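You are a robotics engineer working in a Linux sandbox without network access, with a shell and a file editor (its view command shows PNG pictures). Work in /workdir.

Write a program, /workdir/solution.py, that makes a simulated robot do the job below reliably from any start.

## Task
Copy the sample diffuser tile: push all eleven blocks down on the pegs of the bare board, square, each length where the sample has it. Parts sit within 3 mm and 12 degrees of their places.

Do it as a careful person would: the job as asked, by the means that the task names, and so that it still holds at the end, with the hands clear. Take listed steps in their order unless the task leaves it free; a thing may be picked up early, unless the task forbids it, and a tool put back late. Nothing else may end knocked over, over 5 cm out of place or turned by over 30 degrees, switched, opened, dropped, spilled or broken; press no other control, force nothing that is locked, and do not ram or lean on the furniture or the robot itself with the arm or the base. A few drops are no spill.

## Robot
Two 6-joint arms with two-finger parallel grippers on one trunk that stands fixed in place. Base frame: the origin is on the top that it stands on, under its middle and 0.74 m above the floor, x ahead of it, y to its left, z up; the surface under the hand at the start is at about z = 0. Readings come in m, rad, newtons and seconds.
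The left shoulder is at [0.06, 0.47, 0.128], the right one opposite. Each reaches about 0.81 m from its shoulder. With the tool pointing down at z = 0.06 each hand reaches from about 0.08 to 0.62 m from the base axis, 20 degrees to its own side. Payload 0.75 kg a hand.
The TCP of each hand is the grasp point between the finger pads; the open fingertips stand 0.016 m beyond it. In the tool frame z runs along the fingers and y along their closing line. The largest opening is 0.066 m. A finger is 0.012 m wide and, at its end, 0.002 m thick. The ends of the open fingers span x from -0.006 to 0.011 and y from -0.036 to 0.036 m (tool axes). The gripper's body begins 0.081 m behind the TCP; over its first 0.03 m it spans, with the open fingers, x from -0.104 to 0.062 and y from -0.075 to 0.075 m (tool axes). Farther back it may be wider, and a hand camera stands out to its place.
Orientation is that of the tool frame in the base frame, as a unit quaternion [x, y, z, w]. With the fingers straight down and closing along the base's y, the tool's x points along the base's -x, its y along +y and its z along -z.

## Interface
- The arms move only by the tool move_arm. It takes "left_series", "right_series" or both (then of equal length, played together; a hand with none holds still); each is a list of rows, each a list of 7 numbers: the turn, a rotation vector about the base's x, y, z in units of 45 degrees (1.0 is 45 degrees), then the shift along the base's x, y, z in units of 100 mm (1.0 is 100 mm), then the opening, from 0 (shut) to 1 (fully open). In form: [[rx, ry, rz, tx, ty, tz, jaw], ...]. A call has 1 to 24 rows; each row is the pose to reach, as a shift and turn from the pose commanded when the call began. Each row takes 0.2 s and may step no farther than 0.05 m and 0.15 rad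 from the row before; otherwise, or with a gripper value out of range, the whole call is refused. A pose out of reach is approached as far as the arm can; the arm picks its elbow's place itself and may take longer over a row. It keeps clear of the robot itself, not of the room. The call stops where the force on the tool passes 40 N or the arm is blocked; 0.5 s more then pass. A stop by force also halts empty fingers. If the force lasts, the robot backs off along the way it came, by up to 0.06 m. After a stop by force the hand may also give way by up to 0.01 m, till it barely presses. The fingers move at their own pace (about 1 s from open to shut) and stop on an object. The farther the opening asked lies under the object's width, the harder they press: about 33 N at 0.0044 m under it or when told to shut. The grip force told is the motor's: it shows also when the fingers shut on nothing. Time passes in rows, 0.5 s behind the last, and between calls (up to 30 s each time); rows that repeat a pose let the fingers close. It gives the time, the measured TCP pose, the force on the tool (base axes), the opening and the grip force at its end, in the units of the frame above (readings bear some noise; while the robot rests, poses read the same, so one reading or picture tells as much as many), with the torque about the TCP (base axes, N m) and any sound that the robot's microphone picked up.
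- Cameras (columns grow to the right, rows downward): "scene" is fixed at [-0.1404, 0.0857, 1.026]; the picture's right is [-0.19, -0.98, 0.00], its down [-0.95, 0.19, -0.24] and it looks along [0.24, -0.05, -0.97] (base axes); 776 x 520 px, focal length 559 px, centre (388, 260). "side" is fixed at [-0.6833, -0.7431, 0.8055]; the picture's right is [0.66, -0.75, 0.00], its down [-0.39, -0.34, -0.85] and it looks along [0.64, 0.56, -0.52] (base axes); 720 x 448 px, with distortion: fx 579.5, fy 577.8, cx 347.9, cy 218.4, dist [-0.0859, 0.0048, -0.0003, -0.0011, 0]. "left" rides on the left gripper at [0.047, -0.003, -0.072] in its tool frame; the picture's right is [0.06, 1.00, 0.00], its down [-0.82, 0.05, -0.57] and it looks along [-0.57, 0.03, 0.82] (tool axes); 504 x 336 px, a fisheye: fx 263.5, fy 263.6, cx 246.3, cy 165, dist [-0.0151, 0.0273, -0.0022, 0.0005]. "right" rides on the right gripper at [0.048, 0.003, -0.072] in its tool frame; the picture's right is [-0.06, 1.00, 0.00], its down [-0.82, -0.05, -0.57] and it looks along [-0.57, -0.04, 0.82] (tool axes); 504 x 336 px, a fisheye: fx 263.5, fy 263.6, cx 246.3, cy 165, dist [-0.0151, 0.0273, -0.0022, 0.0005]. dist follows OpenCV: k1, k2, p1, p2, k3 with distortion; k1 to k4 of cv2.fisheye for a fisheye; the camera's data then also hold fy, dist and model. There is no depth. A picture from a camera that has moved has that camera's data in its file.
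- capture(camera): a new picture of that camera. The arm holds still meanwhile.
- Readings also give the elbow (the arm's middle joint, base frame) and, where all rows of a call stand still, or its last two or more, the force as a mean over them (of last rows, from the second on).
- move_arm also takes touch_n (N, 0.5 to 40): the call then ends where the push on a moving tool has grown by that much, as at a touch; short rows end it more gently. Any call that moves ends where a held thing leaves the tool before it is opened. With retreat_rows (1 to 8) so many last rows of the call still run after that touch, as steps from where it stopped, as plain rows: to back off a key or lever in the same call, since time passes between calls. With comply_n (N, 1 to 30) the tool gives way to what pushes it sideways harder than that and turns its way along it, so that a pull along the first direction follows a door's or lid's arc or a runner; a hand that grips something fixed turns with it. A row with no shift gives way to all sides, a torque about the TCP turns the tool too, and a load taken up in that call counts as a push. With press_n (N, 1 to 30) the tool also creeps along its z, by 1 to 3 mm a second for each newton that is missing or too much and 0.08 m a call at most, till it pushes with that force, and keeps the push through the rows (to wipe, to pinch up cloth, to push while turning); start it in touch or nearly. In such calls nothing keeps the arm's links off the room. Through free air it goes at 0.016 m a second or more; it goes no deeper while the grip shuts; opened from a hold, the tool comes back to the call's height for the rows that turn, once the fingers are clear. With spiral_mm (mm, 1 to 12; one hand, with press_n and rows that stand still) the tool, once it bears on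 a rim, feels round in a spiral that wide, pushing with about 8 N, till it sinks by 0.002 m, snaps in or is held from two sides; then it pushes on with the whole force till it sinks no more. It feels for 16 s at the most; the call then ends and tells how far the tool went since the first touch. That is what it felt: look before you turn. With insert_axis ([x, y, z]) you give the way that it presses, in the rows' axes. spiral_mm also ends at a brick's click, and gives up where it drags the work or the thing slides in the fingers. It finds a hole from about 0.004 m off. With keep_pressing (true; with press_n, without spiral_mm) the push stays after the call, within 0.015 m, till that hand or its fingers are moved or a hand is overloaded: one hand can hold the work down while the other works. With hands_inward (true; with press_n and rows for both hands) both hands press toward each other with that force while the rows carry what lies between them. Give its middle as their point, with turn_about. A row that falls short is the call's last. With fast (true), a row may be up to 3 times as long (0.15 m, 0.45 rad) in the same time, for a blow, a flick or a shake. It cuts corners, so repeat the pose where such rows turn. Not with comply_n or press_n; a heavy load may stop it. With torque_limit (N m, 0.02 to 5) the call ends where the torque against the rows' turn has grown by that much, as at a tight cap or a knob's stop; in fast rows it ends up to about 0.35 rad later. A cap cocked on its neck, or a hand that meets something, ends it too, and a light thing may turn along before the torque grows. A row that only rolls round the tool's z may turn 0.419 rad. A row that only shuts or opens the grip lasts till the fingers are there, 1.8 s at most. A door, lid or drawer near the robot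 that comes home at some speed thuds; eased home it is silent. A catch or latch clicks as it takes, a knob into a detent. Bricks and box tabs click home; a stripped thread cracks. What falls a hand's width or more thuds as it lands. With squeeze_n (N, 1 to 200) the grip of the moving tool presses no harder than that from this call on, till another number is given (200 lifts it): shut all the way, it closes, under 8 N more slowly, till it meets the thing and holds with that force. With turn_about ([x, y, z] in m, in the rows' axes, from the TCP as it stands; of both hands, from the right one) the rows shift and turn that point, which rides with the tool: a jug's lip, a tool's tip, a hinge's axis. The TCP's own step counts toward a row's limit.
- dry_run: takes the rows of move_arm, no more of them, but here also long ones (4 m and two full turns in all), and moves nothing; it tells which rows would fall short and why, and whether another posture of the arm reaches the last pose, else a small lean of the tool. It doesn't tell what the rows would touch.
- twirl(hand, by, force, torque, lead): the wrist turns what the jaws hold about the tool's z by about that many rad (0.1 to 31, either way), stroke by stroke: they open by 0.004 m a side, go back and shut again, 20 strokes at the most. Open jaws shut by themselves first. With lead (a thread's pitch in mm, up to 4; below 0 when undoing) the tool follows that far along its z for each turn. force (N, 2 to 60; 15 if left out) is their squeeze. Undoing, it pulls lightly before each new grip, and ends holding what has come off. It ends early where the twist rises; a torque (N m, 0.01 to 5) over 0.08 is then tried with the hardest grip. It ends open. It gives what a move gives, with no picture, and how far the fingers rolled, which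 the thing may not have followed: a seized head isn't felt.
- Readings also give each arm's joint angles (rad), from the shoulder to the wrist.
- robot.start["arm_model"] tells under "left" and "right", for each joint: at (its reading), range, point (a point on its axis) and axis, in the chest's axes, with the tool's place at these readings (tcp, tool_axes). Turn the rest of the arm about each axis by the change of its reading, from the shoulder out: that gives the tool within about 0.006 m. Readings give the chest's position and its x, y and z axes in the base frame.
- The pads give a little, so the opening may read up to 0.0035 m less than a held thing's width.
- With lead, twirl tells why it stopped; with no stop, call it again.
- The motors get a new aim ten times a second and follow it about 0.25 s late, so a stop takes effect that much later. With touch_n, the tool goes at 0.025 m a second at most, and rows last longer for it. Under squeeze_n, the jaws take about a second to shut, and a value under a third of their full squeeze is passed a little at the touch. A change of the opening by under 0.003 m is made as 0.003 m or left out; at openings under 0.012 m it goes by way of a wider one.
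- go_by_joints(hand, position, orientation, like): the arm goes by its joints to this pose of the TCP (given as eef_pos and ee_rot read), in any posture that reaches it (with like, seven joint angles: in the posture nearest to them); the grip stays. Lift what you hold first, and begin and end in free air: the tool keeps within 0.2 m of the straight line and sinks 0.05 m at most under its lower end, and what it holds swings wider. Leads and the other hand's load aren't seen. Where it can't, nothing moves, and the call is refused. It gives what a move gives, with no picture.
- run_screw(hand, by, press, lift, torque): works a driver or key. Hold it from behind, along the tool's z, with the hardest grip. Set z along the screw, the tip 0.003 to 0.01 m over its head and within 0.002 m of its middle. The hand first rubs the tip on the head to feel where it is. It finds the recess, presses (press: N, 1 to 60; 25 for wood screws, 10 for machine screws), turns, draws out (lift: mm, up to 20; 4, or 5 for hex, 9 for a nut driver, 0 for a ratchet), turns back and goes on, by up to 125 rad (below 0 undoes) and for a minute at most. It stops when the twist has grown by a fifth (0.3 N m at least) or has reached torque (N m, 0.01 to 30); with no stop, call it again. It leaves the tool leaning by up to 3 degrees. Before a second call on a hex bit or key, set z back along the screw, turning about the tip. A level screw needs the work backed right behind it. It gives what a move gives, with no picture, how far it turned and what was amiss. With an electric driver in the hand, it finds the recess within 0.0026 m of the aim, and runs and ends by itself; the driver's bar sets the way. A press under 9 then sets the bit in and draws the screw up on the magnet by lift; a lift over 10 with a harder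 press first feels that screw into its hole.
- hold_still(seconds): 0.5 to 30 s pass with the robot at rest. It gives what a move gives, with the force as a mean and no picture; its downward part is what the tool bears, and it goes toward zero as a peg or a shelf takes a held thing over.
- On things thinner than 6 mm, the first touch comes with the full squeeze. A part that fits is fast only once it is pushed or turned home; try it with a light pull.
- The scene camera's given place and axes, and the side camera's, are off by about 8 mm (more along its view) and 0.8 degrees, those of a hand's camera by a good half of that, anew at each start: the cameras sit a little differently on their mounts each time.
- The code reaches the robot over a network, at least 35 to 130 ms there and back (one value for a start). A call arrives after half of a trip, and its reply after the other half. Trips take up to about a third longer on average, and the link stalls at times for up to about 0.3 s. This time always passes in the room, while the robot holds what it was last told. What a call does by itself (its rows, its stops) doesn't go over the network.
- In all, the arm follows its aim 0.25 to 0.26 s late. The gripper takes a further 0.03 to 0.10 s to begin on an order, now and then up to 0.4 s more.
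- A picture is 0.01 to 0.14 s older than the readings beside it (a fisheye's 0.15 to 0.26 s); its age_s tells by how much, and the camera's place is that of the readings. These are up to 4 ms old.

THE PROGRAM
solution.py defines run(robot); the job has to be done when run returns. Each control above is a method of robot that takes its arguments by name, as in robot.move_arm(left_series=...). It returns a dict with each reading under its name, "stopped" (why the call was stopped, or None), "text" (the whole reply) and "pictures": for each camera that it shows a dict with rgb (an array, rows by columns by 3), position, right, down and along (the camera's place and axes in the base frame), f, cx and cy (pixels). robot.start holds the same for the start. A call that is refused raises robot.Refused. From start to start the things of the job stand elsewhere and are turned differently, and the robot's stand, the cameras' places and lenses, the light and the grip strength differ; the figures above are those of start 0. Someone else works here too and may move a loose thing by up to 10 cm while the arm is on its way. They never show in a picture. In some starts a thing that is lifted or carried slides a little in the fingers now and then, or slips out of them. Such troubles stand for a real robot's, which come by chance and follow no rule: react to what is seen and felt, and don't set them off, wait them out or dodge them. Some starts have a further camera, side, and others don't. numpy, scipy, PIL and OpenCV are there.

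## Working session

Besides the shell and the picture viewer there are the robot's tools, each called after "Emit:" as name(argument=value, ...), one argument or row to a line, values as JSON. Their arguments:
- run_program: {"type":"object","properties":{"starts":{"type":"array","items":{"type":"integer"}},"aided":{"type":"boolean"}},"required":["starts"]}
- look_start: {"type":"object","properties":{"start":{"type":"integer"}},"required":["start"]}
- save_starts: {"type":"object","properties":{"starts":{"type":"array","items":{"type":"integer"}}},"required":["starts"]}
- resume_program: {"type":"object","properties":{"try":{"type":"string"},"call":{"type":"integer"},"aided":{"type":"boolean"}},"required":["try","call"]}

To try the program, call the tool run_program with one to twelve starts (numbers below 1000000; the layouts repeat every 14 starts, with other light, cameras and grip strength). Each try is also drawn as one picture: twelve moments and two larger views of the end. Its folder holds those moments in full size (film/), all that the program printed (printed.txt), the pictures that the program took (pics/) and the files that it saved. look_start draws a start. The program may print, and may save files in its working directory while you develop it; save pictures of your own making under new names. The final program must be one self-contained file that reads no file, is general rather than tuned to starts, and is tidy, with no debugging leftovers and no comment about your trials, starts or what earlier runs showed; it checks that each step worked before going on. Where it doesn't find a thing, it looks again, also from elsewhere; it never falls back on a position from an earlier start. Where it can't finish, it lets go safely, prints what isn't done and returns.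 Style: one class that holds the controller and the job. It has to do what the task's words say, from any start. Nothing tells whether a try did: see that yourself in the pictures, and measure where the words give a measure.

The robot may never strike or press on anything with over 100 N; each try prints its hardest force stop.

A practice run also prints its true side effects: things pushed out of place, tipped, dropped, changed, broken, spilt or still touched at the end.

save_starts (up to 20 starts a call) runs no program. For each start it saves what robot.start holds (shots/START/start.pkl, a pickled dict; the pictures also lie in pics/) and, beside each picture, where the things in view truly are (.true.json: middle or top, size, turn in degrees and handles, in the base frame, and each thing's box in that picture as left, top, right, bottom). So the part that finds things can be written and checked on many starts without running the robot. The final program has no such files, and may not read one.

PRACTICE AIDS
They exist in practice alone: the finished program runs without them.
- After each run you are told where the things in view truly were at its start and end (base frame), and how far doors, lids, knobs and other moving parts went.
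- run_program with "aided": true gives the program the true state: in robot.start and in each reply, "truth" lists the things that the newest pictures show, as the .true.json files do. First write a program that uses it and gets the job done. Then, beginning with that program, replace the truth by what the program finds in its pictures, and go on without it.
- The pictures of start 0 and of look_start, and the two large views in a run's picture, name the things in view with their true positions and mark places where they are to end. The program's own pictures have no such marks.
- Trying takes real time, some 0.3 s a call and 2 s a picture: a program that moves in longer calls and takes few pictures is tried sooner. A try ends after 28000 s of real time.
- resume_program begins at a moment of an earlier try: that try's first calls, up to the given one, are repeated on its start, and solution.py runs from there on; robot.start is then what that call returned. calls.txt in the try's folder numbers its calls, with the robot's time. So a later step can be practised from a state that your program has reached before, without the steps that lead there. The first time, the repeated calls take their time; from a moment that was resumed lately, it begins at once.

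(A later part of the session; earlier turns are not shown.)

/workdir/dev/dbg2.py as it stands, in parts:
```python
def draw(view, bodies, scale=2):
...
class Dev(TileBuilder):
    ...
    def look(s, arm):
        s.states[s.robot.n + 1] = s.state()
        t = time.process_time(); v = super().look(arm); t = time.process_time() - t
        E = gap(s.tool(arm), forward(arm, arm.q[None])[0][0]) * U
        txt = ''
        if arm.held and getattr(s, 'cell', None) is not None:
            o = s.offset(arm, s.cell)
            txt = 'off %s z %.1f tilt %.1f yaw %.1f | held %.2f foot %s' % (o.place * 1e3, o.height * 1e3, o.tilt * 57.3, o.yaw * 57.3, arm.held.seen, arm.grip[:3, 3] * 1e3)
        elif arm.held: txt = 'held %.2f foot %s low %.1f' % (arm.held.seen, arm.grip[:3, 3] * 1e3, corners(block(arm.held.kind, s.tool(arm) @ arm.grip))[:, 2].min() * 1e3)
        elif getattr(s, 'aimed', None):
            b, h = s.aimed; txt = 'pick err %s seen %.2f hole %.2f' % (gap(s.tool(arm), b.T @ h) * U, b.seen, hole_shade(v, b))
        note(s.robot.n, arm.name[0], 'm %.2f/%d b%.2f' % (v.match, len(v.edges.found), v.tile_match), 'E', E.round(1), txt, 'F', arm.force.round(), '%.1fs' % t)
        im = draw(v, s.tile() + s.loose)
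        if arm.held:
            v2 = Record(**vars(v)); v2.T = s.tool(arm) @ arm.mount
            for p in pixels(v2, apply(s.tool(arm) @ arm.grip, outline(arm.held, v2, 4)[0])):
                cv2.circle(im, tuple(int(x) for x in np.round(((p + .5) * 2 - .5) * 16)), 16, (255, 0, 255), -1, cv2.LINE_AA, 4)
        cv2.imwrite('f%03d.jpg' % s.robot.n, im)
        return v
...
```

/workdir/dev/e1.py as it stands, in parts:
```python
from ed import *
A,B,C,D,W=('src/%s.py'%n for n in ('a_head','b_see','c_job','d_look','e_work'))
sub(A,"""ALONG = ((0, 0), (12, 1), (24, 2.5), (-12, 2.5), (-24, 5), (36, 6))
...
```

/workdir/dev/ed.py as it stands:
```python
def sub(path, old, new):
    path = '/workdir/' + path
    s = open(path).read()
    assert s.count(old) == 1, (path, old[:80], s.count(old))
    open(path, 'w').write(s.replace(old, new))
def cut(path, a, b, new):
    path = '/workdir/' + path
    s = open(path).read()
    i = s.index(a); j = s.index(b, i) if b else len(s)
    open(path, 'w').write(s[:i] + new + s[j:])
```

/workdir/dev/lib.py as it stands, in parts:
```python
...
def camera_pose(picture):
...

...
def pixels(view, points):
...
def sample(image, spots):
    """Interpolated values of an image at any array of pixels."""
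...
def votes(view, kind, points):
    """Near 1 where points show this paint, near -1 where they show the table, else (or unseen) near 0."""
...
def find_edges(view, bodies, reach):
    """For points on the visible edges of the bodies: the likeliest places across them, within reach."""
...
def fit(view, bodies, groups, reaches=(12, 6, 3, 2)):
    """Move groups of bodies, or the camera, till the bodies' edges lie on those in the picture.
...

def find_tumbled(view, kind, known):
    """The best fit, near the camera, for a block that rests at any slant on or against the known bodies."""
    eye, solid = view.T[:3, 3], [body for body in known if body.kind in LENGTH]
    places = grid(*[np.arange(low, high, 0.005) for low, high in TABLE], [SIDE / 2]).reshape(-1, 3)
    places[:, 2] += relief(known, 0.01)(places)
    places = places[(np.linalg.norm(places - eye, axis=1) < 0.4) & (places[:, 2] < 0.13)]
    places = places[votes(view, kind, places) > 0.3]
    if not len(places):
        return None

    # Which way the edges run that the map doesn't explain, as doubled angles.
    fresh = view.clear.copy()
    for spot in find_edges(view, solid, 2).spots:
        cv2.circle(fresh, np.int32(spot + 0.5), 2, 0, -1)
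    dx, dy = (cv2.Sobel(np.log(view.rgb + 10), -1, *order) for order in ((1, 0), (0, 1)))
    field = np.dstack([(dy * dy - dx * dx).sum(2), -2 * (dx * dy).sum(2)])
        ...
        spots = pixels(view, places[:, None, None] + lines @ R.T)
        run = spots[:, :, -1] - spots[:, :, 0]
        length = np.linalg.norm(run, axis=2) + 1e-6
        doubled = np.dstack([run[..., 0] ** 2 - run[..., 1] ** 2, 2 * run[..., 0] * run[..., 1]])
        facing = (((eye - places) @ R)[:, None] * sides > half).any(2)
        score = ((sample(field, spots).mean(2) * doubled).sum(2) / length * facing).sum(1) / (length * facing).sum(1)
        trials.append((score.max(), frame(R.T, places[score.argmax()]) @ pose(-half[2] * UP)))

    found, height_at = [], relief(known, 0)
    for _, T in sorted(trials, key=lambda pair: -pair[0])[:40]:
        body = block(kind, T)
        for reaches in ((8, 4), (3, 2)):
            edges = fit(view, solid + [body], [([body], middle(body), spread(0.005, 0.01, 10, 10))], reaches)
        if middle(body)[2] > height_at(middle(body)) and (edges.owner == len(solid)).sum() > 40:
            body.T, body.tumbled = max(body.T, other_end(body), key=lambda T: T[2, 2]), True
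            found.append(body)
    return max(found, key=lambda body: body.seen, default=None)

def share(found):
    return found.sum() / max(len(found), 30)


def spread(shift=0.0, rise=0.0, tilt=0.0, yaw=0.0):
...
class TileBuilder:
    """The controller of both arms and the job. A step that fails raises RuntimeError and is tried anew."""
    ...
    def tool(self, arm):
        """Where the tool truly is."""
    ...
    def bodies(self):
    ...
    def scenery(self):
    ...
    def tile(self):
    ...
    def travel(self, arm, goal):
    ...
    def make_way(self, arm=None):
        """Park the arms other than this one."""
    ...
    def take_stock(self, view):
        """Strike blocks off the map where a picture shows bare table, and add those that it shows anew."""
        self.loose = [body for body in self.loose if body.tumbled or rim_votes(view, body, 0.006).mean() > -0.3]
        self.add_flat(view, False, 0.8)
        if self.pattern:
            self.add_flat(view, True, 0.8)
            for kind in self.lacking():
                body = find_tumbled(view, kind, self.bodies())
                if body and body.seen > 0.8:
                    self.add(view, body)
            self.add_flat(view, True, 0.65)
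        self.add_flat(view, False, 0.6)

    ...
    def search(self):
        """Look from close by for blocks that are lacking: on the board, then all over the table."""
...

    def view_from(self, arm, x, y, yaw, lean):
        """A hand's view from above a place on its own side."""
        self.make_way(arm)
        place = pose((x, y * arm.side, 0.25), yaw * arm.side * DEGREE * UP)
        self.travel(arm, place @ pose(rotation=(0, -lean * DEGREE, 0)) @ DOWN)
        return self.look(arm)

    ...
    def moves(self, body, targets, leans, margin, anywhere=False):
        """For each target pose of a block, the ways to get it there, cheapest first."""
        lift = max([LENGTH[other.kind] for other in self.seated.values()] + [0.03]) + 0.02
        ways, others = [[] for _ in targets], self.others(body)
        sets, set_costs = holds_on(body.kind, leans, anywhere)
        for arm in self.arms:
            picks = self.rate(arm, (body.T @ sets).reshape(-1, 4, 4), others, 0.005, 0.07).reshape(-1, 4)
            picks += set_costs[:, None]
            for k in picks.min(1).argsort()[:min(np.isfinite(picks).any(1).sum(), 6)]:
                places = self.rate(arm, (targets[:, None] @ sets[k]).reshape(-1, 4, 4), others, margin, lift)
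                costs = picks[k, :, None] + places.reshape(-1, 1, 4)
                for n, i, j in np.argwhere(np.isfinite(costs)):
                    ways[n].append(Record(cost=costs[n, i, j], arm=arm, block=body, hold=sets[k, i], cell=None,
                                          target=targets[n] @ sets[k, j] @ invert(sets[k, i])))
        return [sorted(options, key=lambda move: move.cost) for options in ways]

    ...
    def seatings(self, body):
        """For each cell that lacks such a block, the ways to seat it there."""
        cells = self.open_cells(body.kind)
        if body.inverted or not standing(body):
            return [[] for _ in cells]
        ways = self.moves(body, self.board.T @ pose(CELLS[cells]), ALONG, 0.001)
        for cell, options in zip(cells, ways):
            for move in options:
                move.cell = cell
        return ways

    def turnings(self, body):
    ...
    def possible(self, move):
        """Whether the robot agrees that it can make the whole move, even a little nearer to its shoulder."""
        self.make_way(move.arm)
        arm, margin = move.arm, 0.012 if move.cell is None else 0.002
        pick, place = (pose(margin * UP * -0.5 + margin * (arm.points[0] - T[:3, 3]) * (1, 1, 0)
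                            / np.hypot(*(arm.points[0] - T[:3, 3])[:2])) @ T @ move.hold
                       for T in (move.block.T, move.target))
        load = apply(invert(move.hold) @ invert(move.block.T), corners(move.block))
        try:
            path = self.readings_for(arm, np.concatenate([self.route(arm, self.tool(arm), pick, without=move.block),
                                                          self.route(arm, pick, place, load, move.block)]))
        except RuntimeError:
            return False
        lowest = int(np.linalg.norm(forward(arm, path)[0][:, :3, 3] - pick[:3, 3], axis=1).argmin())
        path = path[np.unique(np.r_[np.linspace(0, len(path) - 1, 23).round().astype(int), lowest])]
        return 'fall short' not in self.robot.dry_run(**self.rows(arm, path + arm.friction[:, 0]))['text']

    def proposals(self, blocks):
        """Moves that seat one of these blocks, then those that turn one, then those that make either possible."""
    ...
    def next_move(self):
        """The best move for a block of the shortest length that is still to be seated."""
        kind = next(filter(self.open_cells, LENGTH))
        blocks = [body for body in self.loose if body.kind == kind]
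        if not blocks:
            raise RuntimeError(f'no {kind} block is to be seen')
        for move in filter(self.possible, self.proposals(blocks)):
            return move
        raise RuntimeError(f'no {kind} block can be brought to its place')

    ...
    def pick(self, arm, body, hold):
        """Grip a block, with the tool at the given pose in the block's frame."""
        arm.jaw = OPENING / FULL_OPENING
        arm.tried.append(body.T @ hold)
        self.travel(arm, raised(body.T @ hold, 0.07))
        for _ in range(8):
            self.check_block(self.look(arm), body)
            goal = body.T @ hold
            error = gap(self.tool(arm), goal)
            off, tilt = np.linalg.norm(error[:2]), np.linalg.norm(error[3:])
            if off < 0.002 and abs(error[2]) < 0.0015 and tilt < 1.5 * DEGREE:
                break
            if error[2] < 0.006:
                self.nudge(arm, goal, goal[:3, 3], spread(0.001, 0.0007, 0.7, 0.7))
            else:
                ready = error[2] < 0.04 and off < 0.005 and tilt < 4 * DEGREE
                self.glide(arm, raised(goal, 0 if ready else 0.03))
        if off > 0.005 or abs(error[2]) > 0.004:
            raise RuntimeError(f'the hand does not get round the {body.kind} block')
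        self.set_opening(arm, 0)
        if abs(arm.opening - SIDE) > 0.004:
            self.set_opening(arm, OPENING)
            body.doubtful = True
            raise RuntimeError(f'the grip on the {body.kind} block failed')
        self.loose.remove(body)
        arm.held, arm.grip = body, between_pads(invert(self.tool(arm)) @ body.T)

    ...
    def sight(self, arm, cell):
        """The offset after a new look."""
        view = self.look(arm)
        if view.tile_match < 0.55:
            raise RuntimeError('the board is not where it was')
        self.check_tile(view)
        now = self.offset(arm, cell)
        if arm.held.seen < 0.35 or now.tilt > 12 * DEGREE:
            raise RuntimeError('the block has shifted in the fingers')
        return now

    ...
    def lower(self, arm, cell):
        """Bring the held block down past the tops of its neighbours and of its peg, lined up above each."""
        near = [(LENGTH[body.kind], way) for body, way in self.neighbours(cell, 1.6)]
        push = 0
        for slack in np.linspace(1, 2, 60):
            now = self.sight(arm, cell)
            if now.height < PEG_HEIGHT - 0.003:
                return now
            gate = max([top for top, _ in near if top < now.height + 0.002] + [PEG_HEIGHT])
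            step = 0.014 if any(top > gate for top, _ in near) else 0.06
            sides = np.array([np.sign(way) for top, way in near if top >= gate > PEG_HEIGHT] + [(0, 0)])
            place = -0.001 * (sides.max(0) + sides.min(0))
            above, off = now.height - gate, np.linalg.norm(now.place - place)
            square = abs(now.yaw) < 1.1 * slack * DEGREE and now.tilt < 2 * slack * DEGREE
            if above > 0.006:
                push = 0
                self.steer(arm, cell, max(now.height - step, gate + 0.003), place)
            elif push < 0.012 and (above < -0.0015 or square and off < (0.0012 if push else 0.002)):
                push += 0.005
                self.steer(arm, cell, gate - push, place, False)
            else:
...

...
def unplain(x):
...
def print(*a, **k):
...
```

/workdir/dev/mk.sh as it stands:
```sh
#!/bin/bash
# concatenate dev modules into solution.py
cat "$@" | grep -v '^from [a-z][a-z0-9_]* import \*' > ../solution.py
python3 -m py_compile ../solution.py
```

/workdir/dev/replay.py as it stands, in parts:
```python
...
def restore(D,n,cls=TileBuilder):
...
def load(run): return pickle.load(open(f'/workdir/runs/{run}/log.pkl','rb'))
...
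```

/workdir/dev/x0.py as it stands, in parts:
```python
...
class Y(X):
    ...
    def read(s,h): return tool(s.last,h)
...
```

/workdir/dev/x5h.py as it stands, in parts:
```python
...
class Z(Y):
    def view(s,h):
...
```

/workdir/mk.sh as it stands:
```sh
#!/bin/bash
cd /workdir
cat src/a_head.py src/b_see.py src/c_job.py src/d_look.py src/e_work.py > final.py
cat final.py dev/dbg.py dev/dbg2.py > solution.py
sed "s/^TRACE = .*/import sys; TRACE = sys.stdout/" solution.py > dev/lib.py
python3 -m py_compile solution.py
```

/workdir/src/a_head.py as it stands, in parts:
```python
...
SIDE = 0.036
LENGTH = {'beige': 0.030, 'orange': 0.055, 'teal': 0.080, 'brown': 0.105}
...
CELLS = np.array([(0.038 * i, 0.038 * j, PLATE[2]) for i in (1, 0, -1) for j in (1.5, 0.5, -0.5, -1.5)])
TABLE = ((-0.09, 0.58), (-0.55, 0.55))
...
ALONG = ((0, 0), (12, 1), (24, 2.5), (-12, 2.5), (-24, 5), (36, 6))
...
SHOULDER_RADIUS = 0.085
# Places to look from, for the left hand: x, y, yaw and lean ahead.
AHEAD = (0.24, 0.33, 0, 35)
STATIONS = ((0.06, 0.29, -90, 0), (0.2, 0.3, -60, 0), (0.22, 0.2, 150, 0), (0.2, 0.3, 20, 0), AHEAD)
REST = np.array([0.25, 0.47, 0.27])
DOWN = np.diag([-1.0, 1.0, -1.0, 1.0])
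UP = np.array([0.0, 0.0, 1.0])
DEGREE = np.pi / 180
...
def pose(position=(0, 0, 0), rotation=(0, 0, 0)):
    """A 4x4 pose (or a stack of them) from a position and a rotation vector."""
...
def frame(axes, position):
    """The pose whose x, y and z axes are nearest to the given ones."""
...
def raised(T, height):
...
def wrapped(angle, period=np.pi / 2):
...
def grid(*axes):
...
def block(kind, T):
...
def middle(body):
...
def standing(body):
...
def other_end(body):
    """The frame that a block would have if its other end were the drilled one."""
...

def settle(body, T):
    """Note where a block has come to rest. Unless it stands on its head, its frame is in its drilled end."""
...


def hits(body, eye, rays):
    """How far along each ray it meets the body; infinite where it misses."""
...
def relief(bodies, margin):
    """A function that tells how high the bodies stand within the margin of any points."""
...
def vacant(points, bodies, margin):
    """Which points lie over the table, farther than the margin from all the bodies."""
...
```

View /workdir/tmp/m.jpg

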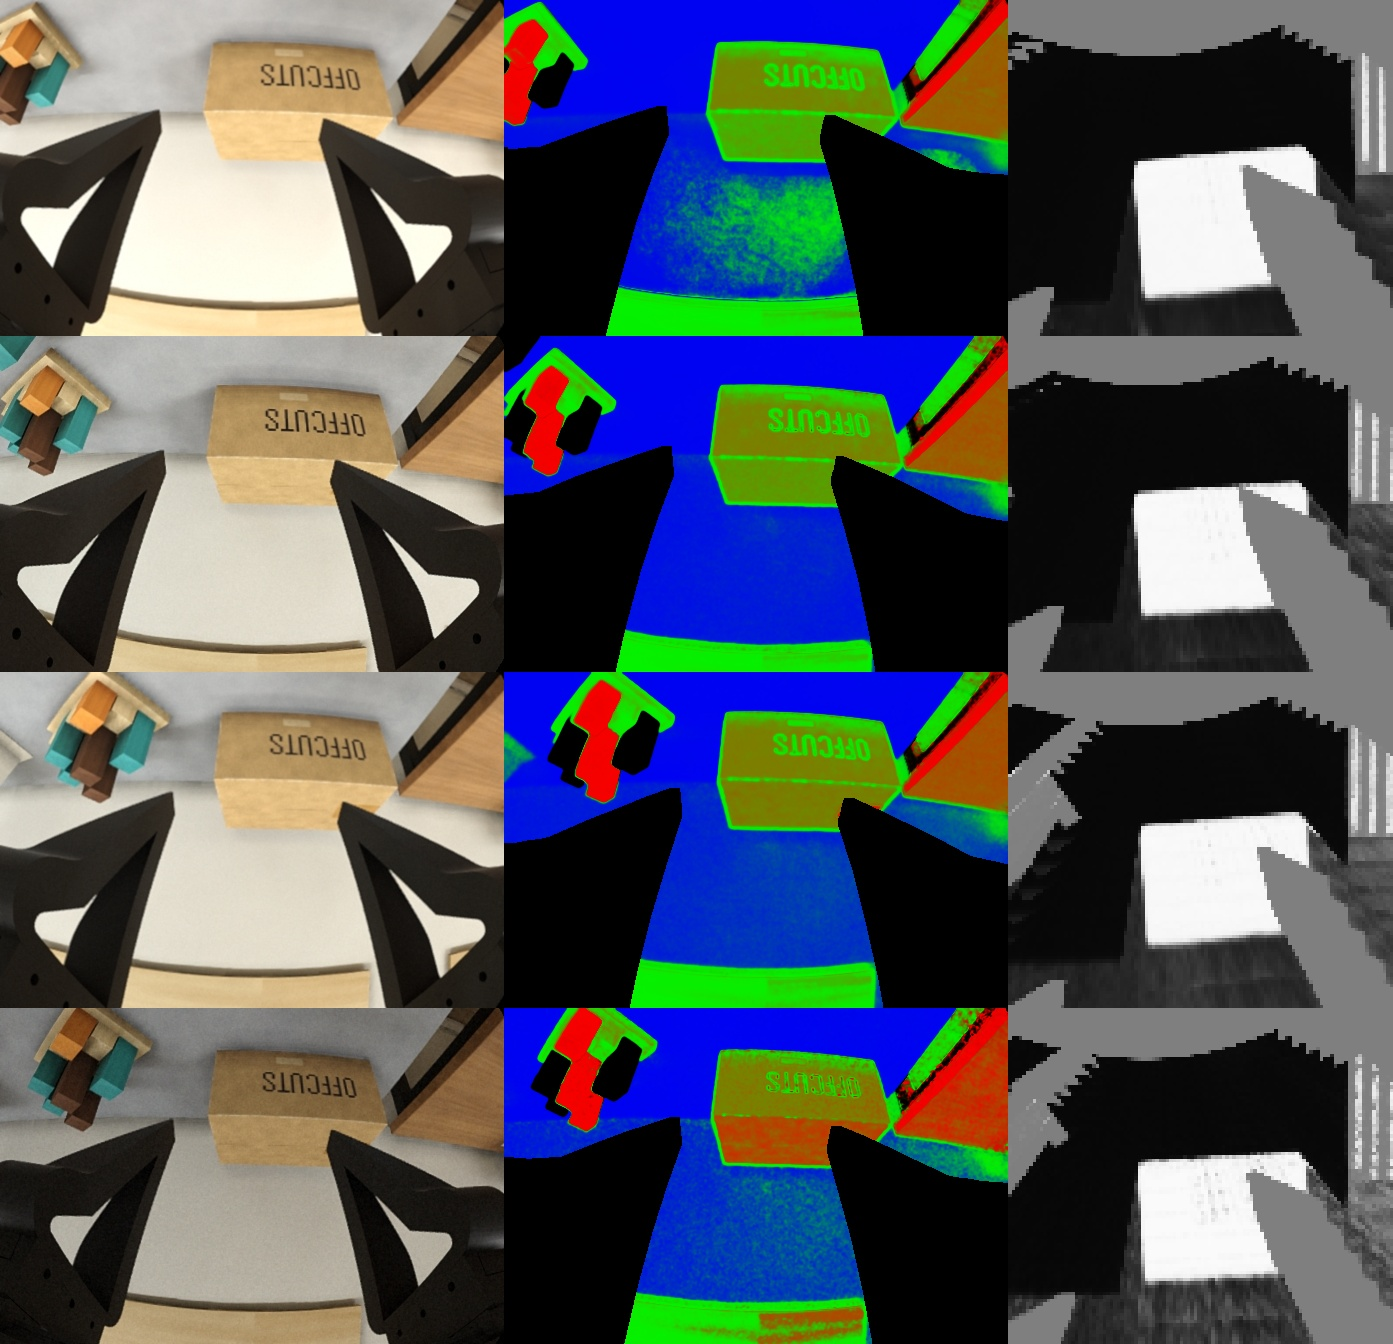

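```bash
cd /workdir/dev; python3 t44.py 028_start22 216 2>&1 | grep -v "^\[\[\|^ \[" | cut -c1-260; cat > t53.py <<'E'
import re,glob,numpy as np
# stalls in the plain descent of seatings that worked
out=[]
for p in sorted(glob.glob('/workdir/runs/02[1-8]*/trace.txt')):
    seq=[];z=None;cmd=None
    for l in open(p):
        m=re.search(r' off \[.*?\] z (\S+) tilt',l)
        if m:
            z2=float(m[1])
            if cmd is not None and z is not None and cmd>14.9 and z-cmd>3 : seq.append((round(z),round(cmd),round(z-z2,1)))
            z=z2;cmd=None
        m=re.search(r'steer \S+ \S+ z (\S+)',l)
        if m: cmd=float(m[1])
        if ' seated ' in l or l.startswith('Trouble'):
            st=[s for s in seq if s[2]<1.5]
            out.append(len(st))
            if len(st)>=2: print(p[14:26],l[:40].strip(),st[:6])
            seq=[];z=None
print(np.bincount(out))
E
python3 t53.py
```

```text
215 move_arm 3 tcp [183.   -14.04  62.82] x [ 0.17 -0.74  0.65] z [ 0.14 -0.64 -0.76] F [0.5, 3.7, 5.6] elbow [0.106, -0.1828, 0.223] q [ 1.41  1.06  0.54 -0.3   2.19 -0.48]
216 go_by_joints 0 tcp [183.   -14.04  62.82] x [ 0.17 -0.74  0.65] z [ 0.14 -0.64 -0.76] F [0.7, 5.5, 5.2] elbow [0.106, -0.1828, 0.223] q [ 1.41  1.06  0.54 -0.3   2.19 -0.48]
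021_start8/t 91 seated 4 seen 0.95 friction [  2.44 - [(28, 25, 0.7), (20, 15, 0.8), (20, 15, 1.3), (18, 15, 0.2), (18, 15, 0.5)]
021_start8/t 339 seated 10 seen 0.99 friction [  1.77 [(30, 25, 0.1), (30, 25, 0.0), (30, 25, 0.0), (30, 25, 0.0), (30, 25, 0.0), (30, 25, 0.0)]
023_start4/t Trouble: the block does not find its peg [(84, 75, 0.3), (57, 50, -1.0), (62, 58, -0.2), (62, 58, -0.7), (62, 58, -0.1), (63, 58, 0.0)]
025_start39/ Trouble: the block has shifted in the fi [(31, 25, 1.2), (31, 25, 0.3), (30, 20, 0.5), (30, 25, 0.4), (30, 20, 0.4)]
028_start22/ Trouble: the board is not where it was [(36, 15, -0.3), (36, 15, 0.4), (36, 15, -0.4), (36, 15, 0.6), (35, 15, -0.7), (36, 15, 0.0)]
028_start22/ Trouble: the right arm was stopped on it [(36, 15, 0.6), (35, 15, -0.3), (35, 15, 0.1), (35, 15, 0.0), (35, 15, 0.0), (35, 15, 0.0)]
028_start33/ Trouble: the block has shifted in the fi [(38, 33, 0.4), (37, 33, -0.1), (37, 33, 0.0), (37, 33, 0.0), (37, 33, 0.1), (37, 33, -0.1)]
028_start33/ Trouble: the block has shifted in the fi [(36, 33, -0.2), (37, 33, 0.1), (36, 33, 0.6), (36, 33, 0.2), (36, 33, 0.5)]
028_start33/ Trouble: the block does not find its peg [(38, 33, 0.5), (38, 33, 0.3), (38, 33, 0.2), (37, 33, 0.3), (37, 33, 0.3), (37, 33, 0.0)]
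028_start33/ Trouble: the block does not find its peg [(19, 15, -35.9), (55, 15, -4.3), (40, 15, -10.9), (36, 15, -5.2), (20, 15, -23.9), (27, 15, -13.3)]
028_start33/ Trouble: the block does not find its peg [(38, 33, 0.8), (37, 33, -0.5), (38, 33, 0.3), (38, 33, 0.1), (38, 33, 0.1), (37, 33, 0.4)]
028_start33/ Trouble: the board is not where it was [(30, 25, 0.3), (30, 25, 0.0), (31, 25, 0.8), (30, 20, 0.1), (30, 15, 0.2), (30, 25, 0.4)]
[479   4   0   0   0   3   0   0   0   2   0   0   1   0   0   0   0   0
   0   0   0   0   0   0   0   0   0   2   0   0   0   0   1   0   0   0
   0   0   0   0   0   0   0   0   0   0   0   1   0   0   0   0   0   1
   0   0   0   0   1]
```

```bash
cd /workdir/dev; cat > t54.py <<'E'
import re,glob,numpy as np
out=[];tot=[]
for p in sorted(glob.glob('/workdir/runs/02[3-8]*/trace.txt')):
    low=1e9;run=0;worst=0;n=0
    for l in open(p):
        m=re.search(r' off \[.*?\] z (\S+) tilt',l)
        if m:
            z=float(m[1]);n+=1
            if z<low-2: low=z;run=0
            elif low>9: run+=1;worst=max(worst,run)
        if ' seated ' in l or l.startswith('Trouble'):
            if ' seated ' in l:
                out.append(worst);tot.append(n)
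                if worst>6: print(p[14:26],l[:20],worst,n)
            low=1e9;run=0;worst=0;n=0
print(np.bincount(out),np.bincount(tot))
E
python3 t54.py
```

```text
023_start3/t 63 seated 9 seen 0.9 12 17
026_start22/ 139 seated 4 seen 1. 10 18
[126  97  23   6   5   1   2   0   0   0   1   0   1] [ 0  0  0  0 31 35 38 36 29 16 17 16  9 12  6  4  4  2  2  0  1  1  0  1
  2]
```

```bash
cd /workdir/dev; cat > e2.py <<'E'
from ed import *
A,B,C,D,W=('src/%s.py'%n for n in ('a_head','b_see','c_job','d_look','e_work'))
sub(A,"""# Places to look from, for the left hand: x, y, yaw and lean ahead.
AHEAD = (0.24, 0.33, 0, 35)
STATIONS = ((0.06, 0.29, -90, 0), (0.2, 0.3, -60, 0), (0.22, 0.2, 150, 0), (0.2, 0.3, 20, 0), AHEAD)
""","""# Places to look from, for the left hand, each with its yaw and its lean ahead (degrees).
AHEAD = ((0.29, 0.35, 0.33), 0, 24)
STATIONS = (((0.06, 0.29, 0.24), -90, 0), ((0.2, 0.3, 0.24), -60, 0), ((0.22, 0.2, 0.24), 150, 0),
            ((0.2, 0.3, 0.24), 20, 0), AHEAD)
""")
sub(D,'''    def view_from(self, arm, x, y, yaw, lean):
        """A hand's view from above a place on its own side."""
        self.make_way(arm)
        place = pose((x, y * arm.side, 0.25), yaw * arm.side * DEGREE * UP)
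''','''    def view_from(self, arm, place, yaw, lean):
        """A hand's view from a place on its own side."""
        self.make_way(arm)
        place = pose(np.multiply(place, (1, arm.side, 1)), yaw * arm.side * DEGREE * UP)
''')
sub(B,'''def find_tumbled(view, kind, known):
    """The best fit, near the camera, for a block that rests at any slant on or against the known bodies."""
    eye, solid = view.T[:3, 3], [body for body in known if body.kind in LENGTH]
    places = grid(*[np.arange(low, high, 0.005) for low, high in TABLE], [SIDE / 2]).reshape(-1, 3)
    places[:, 2] += relief(known, 0.01)(places)
    places = places[(np.linalg.norm(places - eye, axis=1) < 0.4) & (places[:, 2] < 0.13)]
    places = places[votes(view, kind, places) > 0.3]
''','''def find_tumbled(view, kind, parts, scenery):
    """The best fit, near the camera, for a block that rests at any slant on or against the other parts."""
    eye, solid = view.T[:3, 3], parts + [body for body in scenery if body.kind in LENGTH]
    places = grid(*[np.arange(low, high, 0.005) for low, high in TABLE], [SIDE / 2]).reshape(-1, 3)
    places[:, 2] += relief(parts, 0.01)(places)
    places = places[(np.linalg.norm(places - eye, axis=1) < 0.4) & (places[:, 2] < 0.13)]
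    hidden = np.min([hits(body, eye, places - eye) for body in scenery], 0) < 1
    places = places[(votes(view, kind, places) > 0.3) & vacant(places, scenery, 0.012) & ~hidden]
''')
sub(B,"found, height_at = [], relief(known, 0)","found, height_at = [], relief(parts + scenery, 0)")
sub(D,"find_tumbled(view, kind, self.bodies())","find_tumbled(view, kind, self.tile() + self.loose, self.scenery())")
sub(A,'''def settle(body, T):''','''def unrolled(body):
    """A block's pose as the shutting fingers will find it: they roll one that lies on an edge toward flat."""
    roll = 0 if standing(body) else wrapped(np.arctan2(body.T[2, 0], body.T[2, 1]))
    return body.T @ pose(rotation=-np.clip(roll, -0.45, 0.45) * UP)


def settle(body, T):''')
sub(W,"(body.T @ sets).reshape","(unrolled(body) @ sets).reshape")
sub(W,"for T in (move.block.T, move.target))","for T in (unrolled(move.block), move.target))")
sub(W,"""        arm.tried.append(body.T @ hold)
        self.travel(arm, raised(body.T @ hold, 0.07))
""","""        arm.tried.append(unrolled(body) @ hold)
        self.travel(arm, raised(arm.tried[-1], 0.07))
""")
sub(W,"goal = body.T @ hold\n","goal = unrolled(body) @ hold\n")
sub(W,"""        if body.inverted or not standing(body):
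            return [[] for _ in cells]
        ways = self.moves(body, self.board.T @ pose(CELLS[cells]), ALONG, 0.001)
        for cell, options in zip(cells, ways):
            for move in options:
                move.cell = cell
        return ways
""","""        targets = self.board.T @ pose(CELLS[cells])
        usable = vacant(targets[:, :3, 3], [other for other in self.loose if other is not body], 0.022)
        usable &= standing(body) and not body.inverted
        ways = self.moves(body, targets, ALONG, 0.001) if usable.any() else [[]] * len(cells)
        for cell, options in zip(cells, ways):
            for move in options:
                move.cell = cell
        return [options * int(free) for options, free in zip(ways, usable)]
""")
sub(W,'''        """The best move for a block of the shortest length that is still to be seated."""
''','''        """The best move for a block of the shortest length still to be seated; first for one that has fallen."""
''')
sub(W,"""        for move in filter(self.possible, self.proposals(blocks)):
            return move
""","""        fallen = [body for body in blocks if body.tumbled or not vacant(middle(body), [self.board], 0.01)]
        for group in filter(None, (fallen, [body for body in blocks if body not in fallen])):
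            for move in filter(self.possible, self.proposals(group)):
                return move
""")
sub(W,"""        push = 0
        for slack in np.linspace(1, 2, 60):
            now = self.sight(arm, cell)
""","""        push, stalls, lowest = 0, 0, np.inf
        while stalls < 14:
            now = self.sight(arm, cell)
""")
sub(W,"""            square = abs(now.yaw) < 1.1 * slack * DEGREE and now.tilt < 2 * slack * DEGREE
""","""            if now.height < lowest - 0.002:
                stalls, lowest = 0, now.height
            else:
                stalls += 5 if above > 0.006 else 1
            square = max(abs(now.yaw) / 1.1, now.tilt / 2) < (1 + stalls / 14) * DEGREE
""")
sub(W,"if arm.held.seen < 0.35 or now.tilt > 12 * DEGREE:","if arm.held.seen < 0.35 or now.tilt > 12 * DEGREE or self.tool(arm)[2, 2] > -0.7:")
sub('dev/dbg.py' if 'b.T @ h' in open('/workdir/dev/dbg.py').read() else 'dev/dbg2.py',"b.T @ h)","unrolled(b) @ h)")
E
python3 e2.py; cd ..; ./mk.sh; cd dev; cat > t55.py <<'E'
from replay import *
def one(run,n,kind='beige'):
    D=load(run); j,arm=restore(D,n); j.loose=[b for b in j.loose if not b.tumbled]
    arm.held=None
    v=j.look(arm); t=time.time()
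    b=find_tumbled(v,kind,j.tile()+j.loose,j.scenery())
    tr=[np.round(np.array(t['centre'])*1e3) for t in D['log'][n][2].get('truth',[]) if 'short' in t['name'] and t['centre'][2]>.0345]
    return (run,n,b and (round(b.seen,2),(middle(b)*1e3).round()),tr,'%.1f'%(time.time()-t)),cv2.resize(draw(v,j.tile()+j.loose+[b]*(b is not None)),(504,336),interpolation=cv2.INTER_AREA)
cases=[('028_start22',n) for n in (31,35,101,106,109)]+[('028_start33',n) for n in (54,78,57)]+[('028_start42',n) for n in (72,96)]+[('026_start22',n) for n in ()]
from multiprocessing import Pool
cv2.setNumThreads(1)
cases=[c for c in cases if c[1] in load(c[0])['states']]
with Pool(2) as p: R=p.starmap(one,cases)
for r,_ in R: builtins.print(*r)
ims=[im for _,im in R]; ims+=[ims[0]*0]*(-len(ims)%3)
cv2.imwrite('../tmp/m.jpg',np.vstack([np.hstack(ims[i:i+3]) for i in range(0,len(ims),3)]))
E
python3 t55.py; python3 t51.py 028_start42
```

```text
028_start22 31 (np.float64(0.96), array([169., -17.,  36.])) [array([167., -16.,  36.])] 10.8
028_start22 35 (np.float64(0.64), array([125., 230.,  45.])) [array([167., -16.,  36.])] 3.8
028_start22 101 (np.float64(0.71), array([ 218., -127.,   32.])) [array([164., -11.,  36.])] 5.0
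028_start22 106 (np.float64(0.44), array([89., -1., 31.])) [array([164., -11.,  36.])] 10.1
028_start22 109 (np.float64(0.74), array([ 186., -337.,   34.])) [array([164., -11.,  36.])] 9.1
028_start33 54 (np.float64(0.96), array([ 309., -183.,  126.])) [array([134., -60.,  39.])] 9.2
028_start33 78 (np.float64(0.58), array([36., -0., 16.])) [array([130., -60.,  39.])] 6.8
028_start33 57 (np.float64(0.91), array([133., -66.,  40.])) [array([134., -60.,  39.])] 7.8
028_start42 72 (np.float64(0.94), array([132.,   1.,  39.])) [array([135.,   2.,  43.])] 10.8
028_start42 96 (np.float64(0.54), array([187., -47.,  42.])) [array([135.,   2.,  43.])] 7.2
028_start42 [('beige', array([132.,  -2.,  41.]), array([-0.5,  0.9, -0. ]), False)]
   left beige [132.  -2.  41.] cell None cost 5.3 lean 34 pad [ 0.  7. 14.] to [259. 109.  18.] [0.7 0.7 0. ] 10.4s
   left beige [270. 120.  18.] cell None cost 0.7 lean 35 pad [ 0.  0. 16.] to [300. 150.   0.] [-0.  0.  1.] 1.0s
   left beige [300. 150.  15.] cell 9 cost 5.3 lean 12 pad [ 0.  0. 16.] to [117.  -6.  18.] [0. 0. 1.] 0.3s
```

View /workdir/tmp/m.jpg

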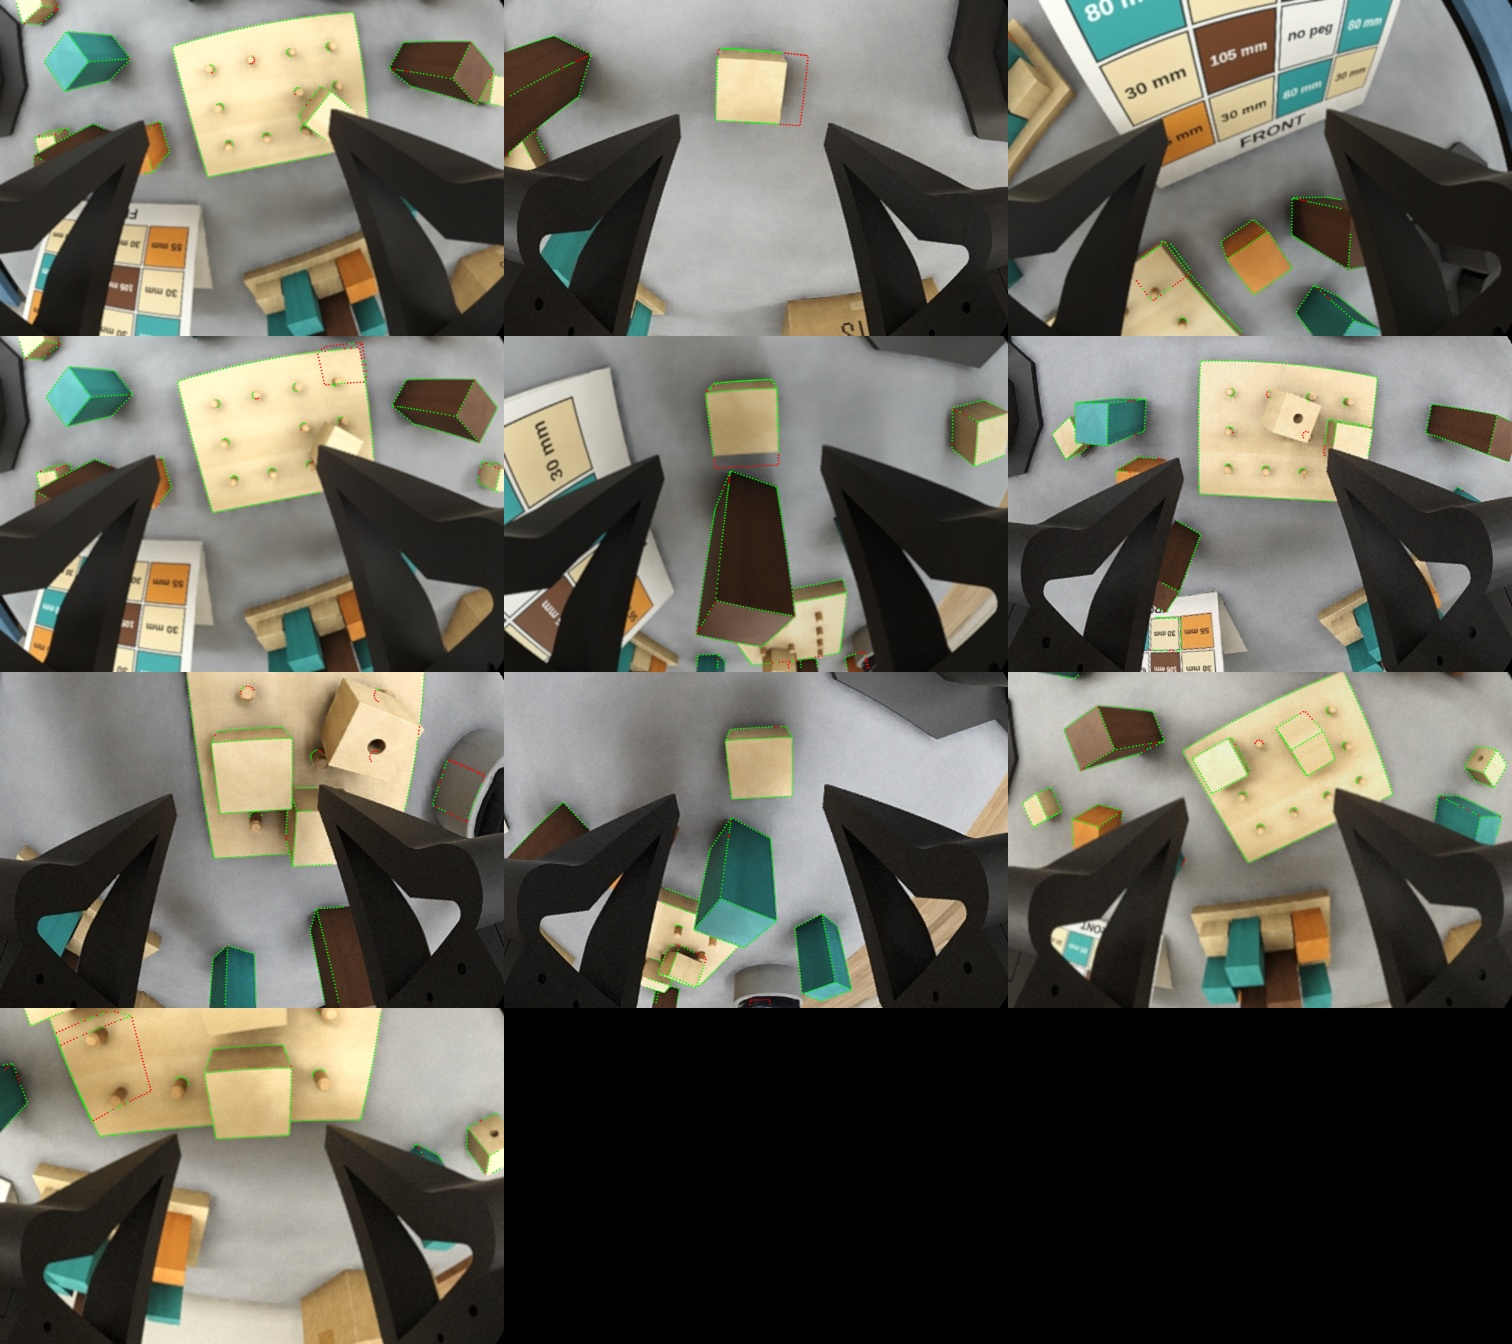

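```bash
cd /workdir/dev; cat > e3.py <<'E'
from ed import *
A,B,C,D,W=('src/%s.py'%n for n in ('a_head','b_see','c_job','d_look','e_work'))
cut(B,"def find_tumbled","def share",'''def edge_field(view, bodies):
    """Which way the edges run that these bodies don't explain, as vectors of twice the angle."""
    fresh = view.clear.copy()
    for spot in find_edges(view, bodies, 2).spots:
        cv2.circle(fresh, np.int32(spot + 0.5), 2, 0, -1)
    dx, dy = (cv2.Sobel(np.log(view.rgb + 10), -1, *order) for order in ((1, 0), (0, 1)))
    field = np.dstack([(dy * dy - dx * dx).sum(2), -2 * (dx * dy).sum(2)])
    field *= fresh[..., None] / (np.linalg.norm(field, axis=2, keepdims=True) + 0.1)
    return cv2.GaussianBlur(field, (0, 0), 3)


def find_tumbled(view, kind, tile, loose, scenery):
    """The best fit, near the camera, for a block that rests at any slant on the table or on the tile."""
    eye, solid, half = view.T[:3, 3], tile + loose, np.array([SIDE, SIDE, LENGTH[kind]]) / 2
    sides = np.array([side for side in itertools.product((-1, 0, 1), repeat=3) if side.count(0) == 1])
    places = grid(*[np.arange(low, high, 0.005) for low, high in TABLE], [SIDE / 2]).reshape(-1, 3)
    places[:, 2] += relief(tile, 0.01)(places)
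    places = places[(np.linalg.norm(places - eye, axis=1) < 0.4) & vacant(places, loose, 0.008)]
    places = places[(votes(view, kind, places[:, None] + 0.007 * sides).mean(1) > 0.4)
                    & np.isinf([hits(body, eye, places - eye) for body in scenery]).all(0)]
    if not len(places):
        return None

    field, turns, scores = edge_field(view, solid), Rotation.random(1000, 0).as_matrix(), []
    lines = half * (sides[:, None] + (sides == 0)[:, None] * np.linspace(-0.7, 0.7, 3)[:, None])
    for R in turns:
        spots = pixels(view, places[:, None, None] + lines @ R.T)
        run = spots[:, :, -1] - spots[:, :, 0]
        length = np.linalg.norm(run, axis=2) + 1e-6
        doubled = np.dstack([run[..., 0] ** 2 - run[..., 1] ** 2, 2 * run[..., 0] * run[..., 1]])
        facing = (((eye - places) @ R)[:, None] * sides > half).any(2)
        along = (sample(field, spots).mean(2) * doubled).sum(2) / length
        scores.append((along * facing).sum(1) / (length * facing).sum(1))

    scores, found, height_at = np.array(scores), [], relief(solid, 0)
    for count in (16, 10, 6, 4, 4):
        near = np.linalg.norm(places - places[scores.max(0).argmax()], axis=1) < 0.025
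        for n in np.argsort(-scores[:, near].max(1))[:count]:
            body = block(kind, frame(turns[n].T, places[near][scores[n, near].argmax()]) @ pose(-half[2] * UP))
            for reaches in ((8, 4), (3, 2)):
                edges = fit(view, solid + [body], [([body], middle(body), spread(0.005, 0.01, 10, 10))], reaches)
            if middle(body)[2] > height_at(middle(body)) and (edges.owner == len(solid)).sum() > 40:
                body.T, body.tumbled = max(body.T, other_end(body), key=lambda T: T[2, 2]), True
                found.append(body)
        scores[:, near] = -1
    return max(found, key=lambda body: body.seen, default=None)


''')
sub(D,"find_tumbled(view, kind, self.tile() + self.loose, self.scenery())","find_tumbled(view, kind, self.tile(), self.loose, self.scenery())")
E
python3 e3.py; cd ..; ./mk.sh; cd dev; cat > t55.py <<'E'
from replay import *
KIND={'short':'beige','medium':'orange','long':'teal','extra':'brown'}
def odd(t):
    L=LENGTH[KIND[t['name'].split()[0]]]; z=t['centre'][2]
    return not(min(abs(z-x) for x in (L/2,.018))<.0012 or (abs(z-L/2-.018)<.001 and t['tilt']<3))
def gather():
    out=[]
    for p in sorted(glob.glob('/workdir/runs/0[2-9][689]*')+glob.glob('/workdir/runs/03*')):
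        run=os.path.basename(p)
        try: D=load(run)
        except Exception: continue
        k=0
        for n in sorted(D['states']):
            if n>=len(D['log']): continue
            st=unplain(D['states'][n]); cam=D['log'][n][1]['camera']; r=D['log'][n][2]
            if any(a.held for a in st['arms']) or not st['pattern']: continue
            pic=r['pictures'][cam]; v=Record(picture=pic,T=camera_pose(pic))
            for t in r.get('truth',[]):
                if 'block' in t['name'] and odd(t):
                    px=pixels(v,np.array(t['centre'])); d=np.linalg.norm(v.T[:3,3]-t['centre'])
                    if 30<px[0]<470 and 20<px[1] and (px[1]<120 or 170<px[0]<330 and px[1]<300) and d<.33 and k<7:
                        out.append((run,n,KIND[t['name'].split()[0]],np.array(t['centre']),d)); k+=1
    return out
def one(run,n,kind,c,d):
    D=load(run); j,arm=restore(D,n); j.loose=[b for b in j.loose if not b.tumbled and np.linalg.norm(middle(b)-c)>.02]
    v=j.look(arm); t=time.time()
    b=find_tumbled(v,kind,j.tile(),j.loose,j.scenery())
    return (run,n,kind,'d %.2f'%d,b and ('%.2f'%b.seen,((middle(b)-c)*1e3).round()),'%.1f'%(time.time()-t)),cv2.resize(draw(v,j.tile()+j.loose+[b]*(b is not None)),(378,252),interpolation=cv2.INTER_AREA)
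from multiprocessing import Pool
cv2.setNumThreads(1)
with Pool(2) as p: R=p.starmap(one,gather())
for r,_ in R: builtins.print(*r)
ims=[im for _,im in R]; ims+=[ims[0]*0]*(-len(ims)%4)
cv2.imwrite('../tmp/m.jpg',np.vstack([np.hstack(ims[i:i+4]) for i in range(0,len(ims),4)]))
E
python3 t55.py; python3 - <<'E'
from replay import *
D=load('028_start42'); j=TileBuilder.__new__(TileBuilder); vars(j).update(unplain(D['end']))
b=[b for b in j.loose if b.tumbled][0]; builtins.print(b.T[2,:3],unrolled(b)[2,:3])
E
```

```text
026_start22 74 beige d 0.15 ('0.94', array([ 3., -1., -1.])) 6.5
026_start22 139 beige d 0.15 ('0.74', array([-5., 70., 30.])) 5.1
026_start22 147 beige d 0.24 ('1.00', array([ 3.,  1., -0.])) 6.7
026_start22 152 beige d 0.20 ('1.00', array([ 2.,  1., -1.])) 6.5
028_start22 31 beige d 0.25 ('0.95', array([6., 4., 3.])) 7.4
028_start22 106 beige d 0.25 ('0.68', array([-72.,  16., -15.])) 7.2
028_start33 54 beige d 0.24 ('0.94', array([-0.,  6., -2.])) 6.7
028_start33 57 beige d 0.31 ('0.97', array([-0.,  6.,  0.])) 5.0
028_start33 78 beige d 0.13 ('0.59', array([ 10.,   7., -12.])) 5.1
028_start42 72 beige d 0.24 ('0.94', array([-3., -1., -4.])) 7.5
028_start42 191 beige d 0.14 ('0.66', array([ 28.,  77., -11.])) 7.2
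[ 0.56  0.83 -0.02] [ 0.15  0.99 -0.02]
```

```bash
cd /workdir/dev; python3 - <<'E'
from ed import *
sub('src/a_head.py',"""STATIONS = (((0.06, 0.29, 0.24), -90, 0), ((0.2, 0.3, 0.24), -60, 0), ((0.22, 0.2, 0.24), 150, 0),
            ((0.2, 0.3, 0.24), 20, 0), AHEAD)""","""STATIONS = (((0.15, 0.08, 0.21), -70, 0), ((0.06, 0.29, 0.24), -90, 0), ((0.2, 0.3, 0.24), -60, 0),
            ((0.22, 0.2, 0.24), 150, 0), ((0.2, 0.3, 0.24), 20, 0), AHEAD)""")
E
cd ..; ./mk.sh
```

```text
(no output)
```

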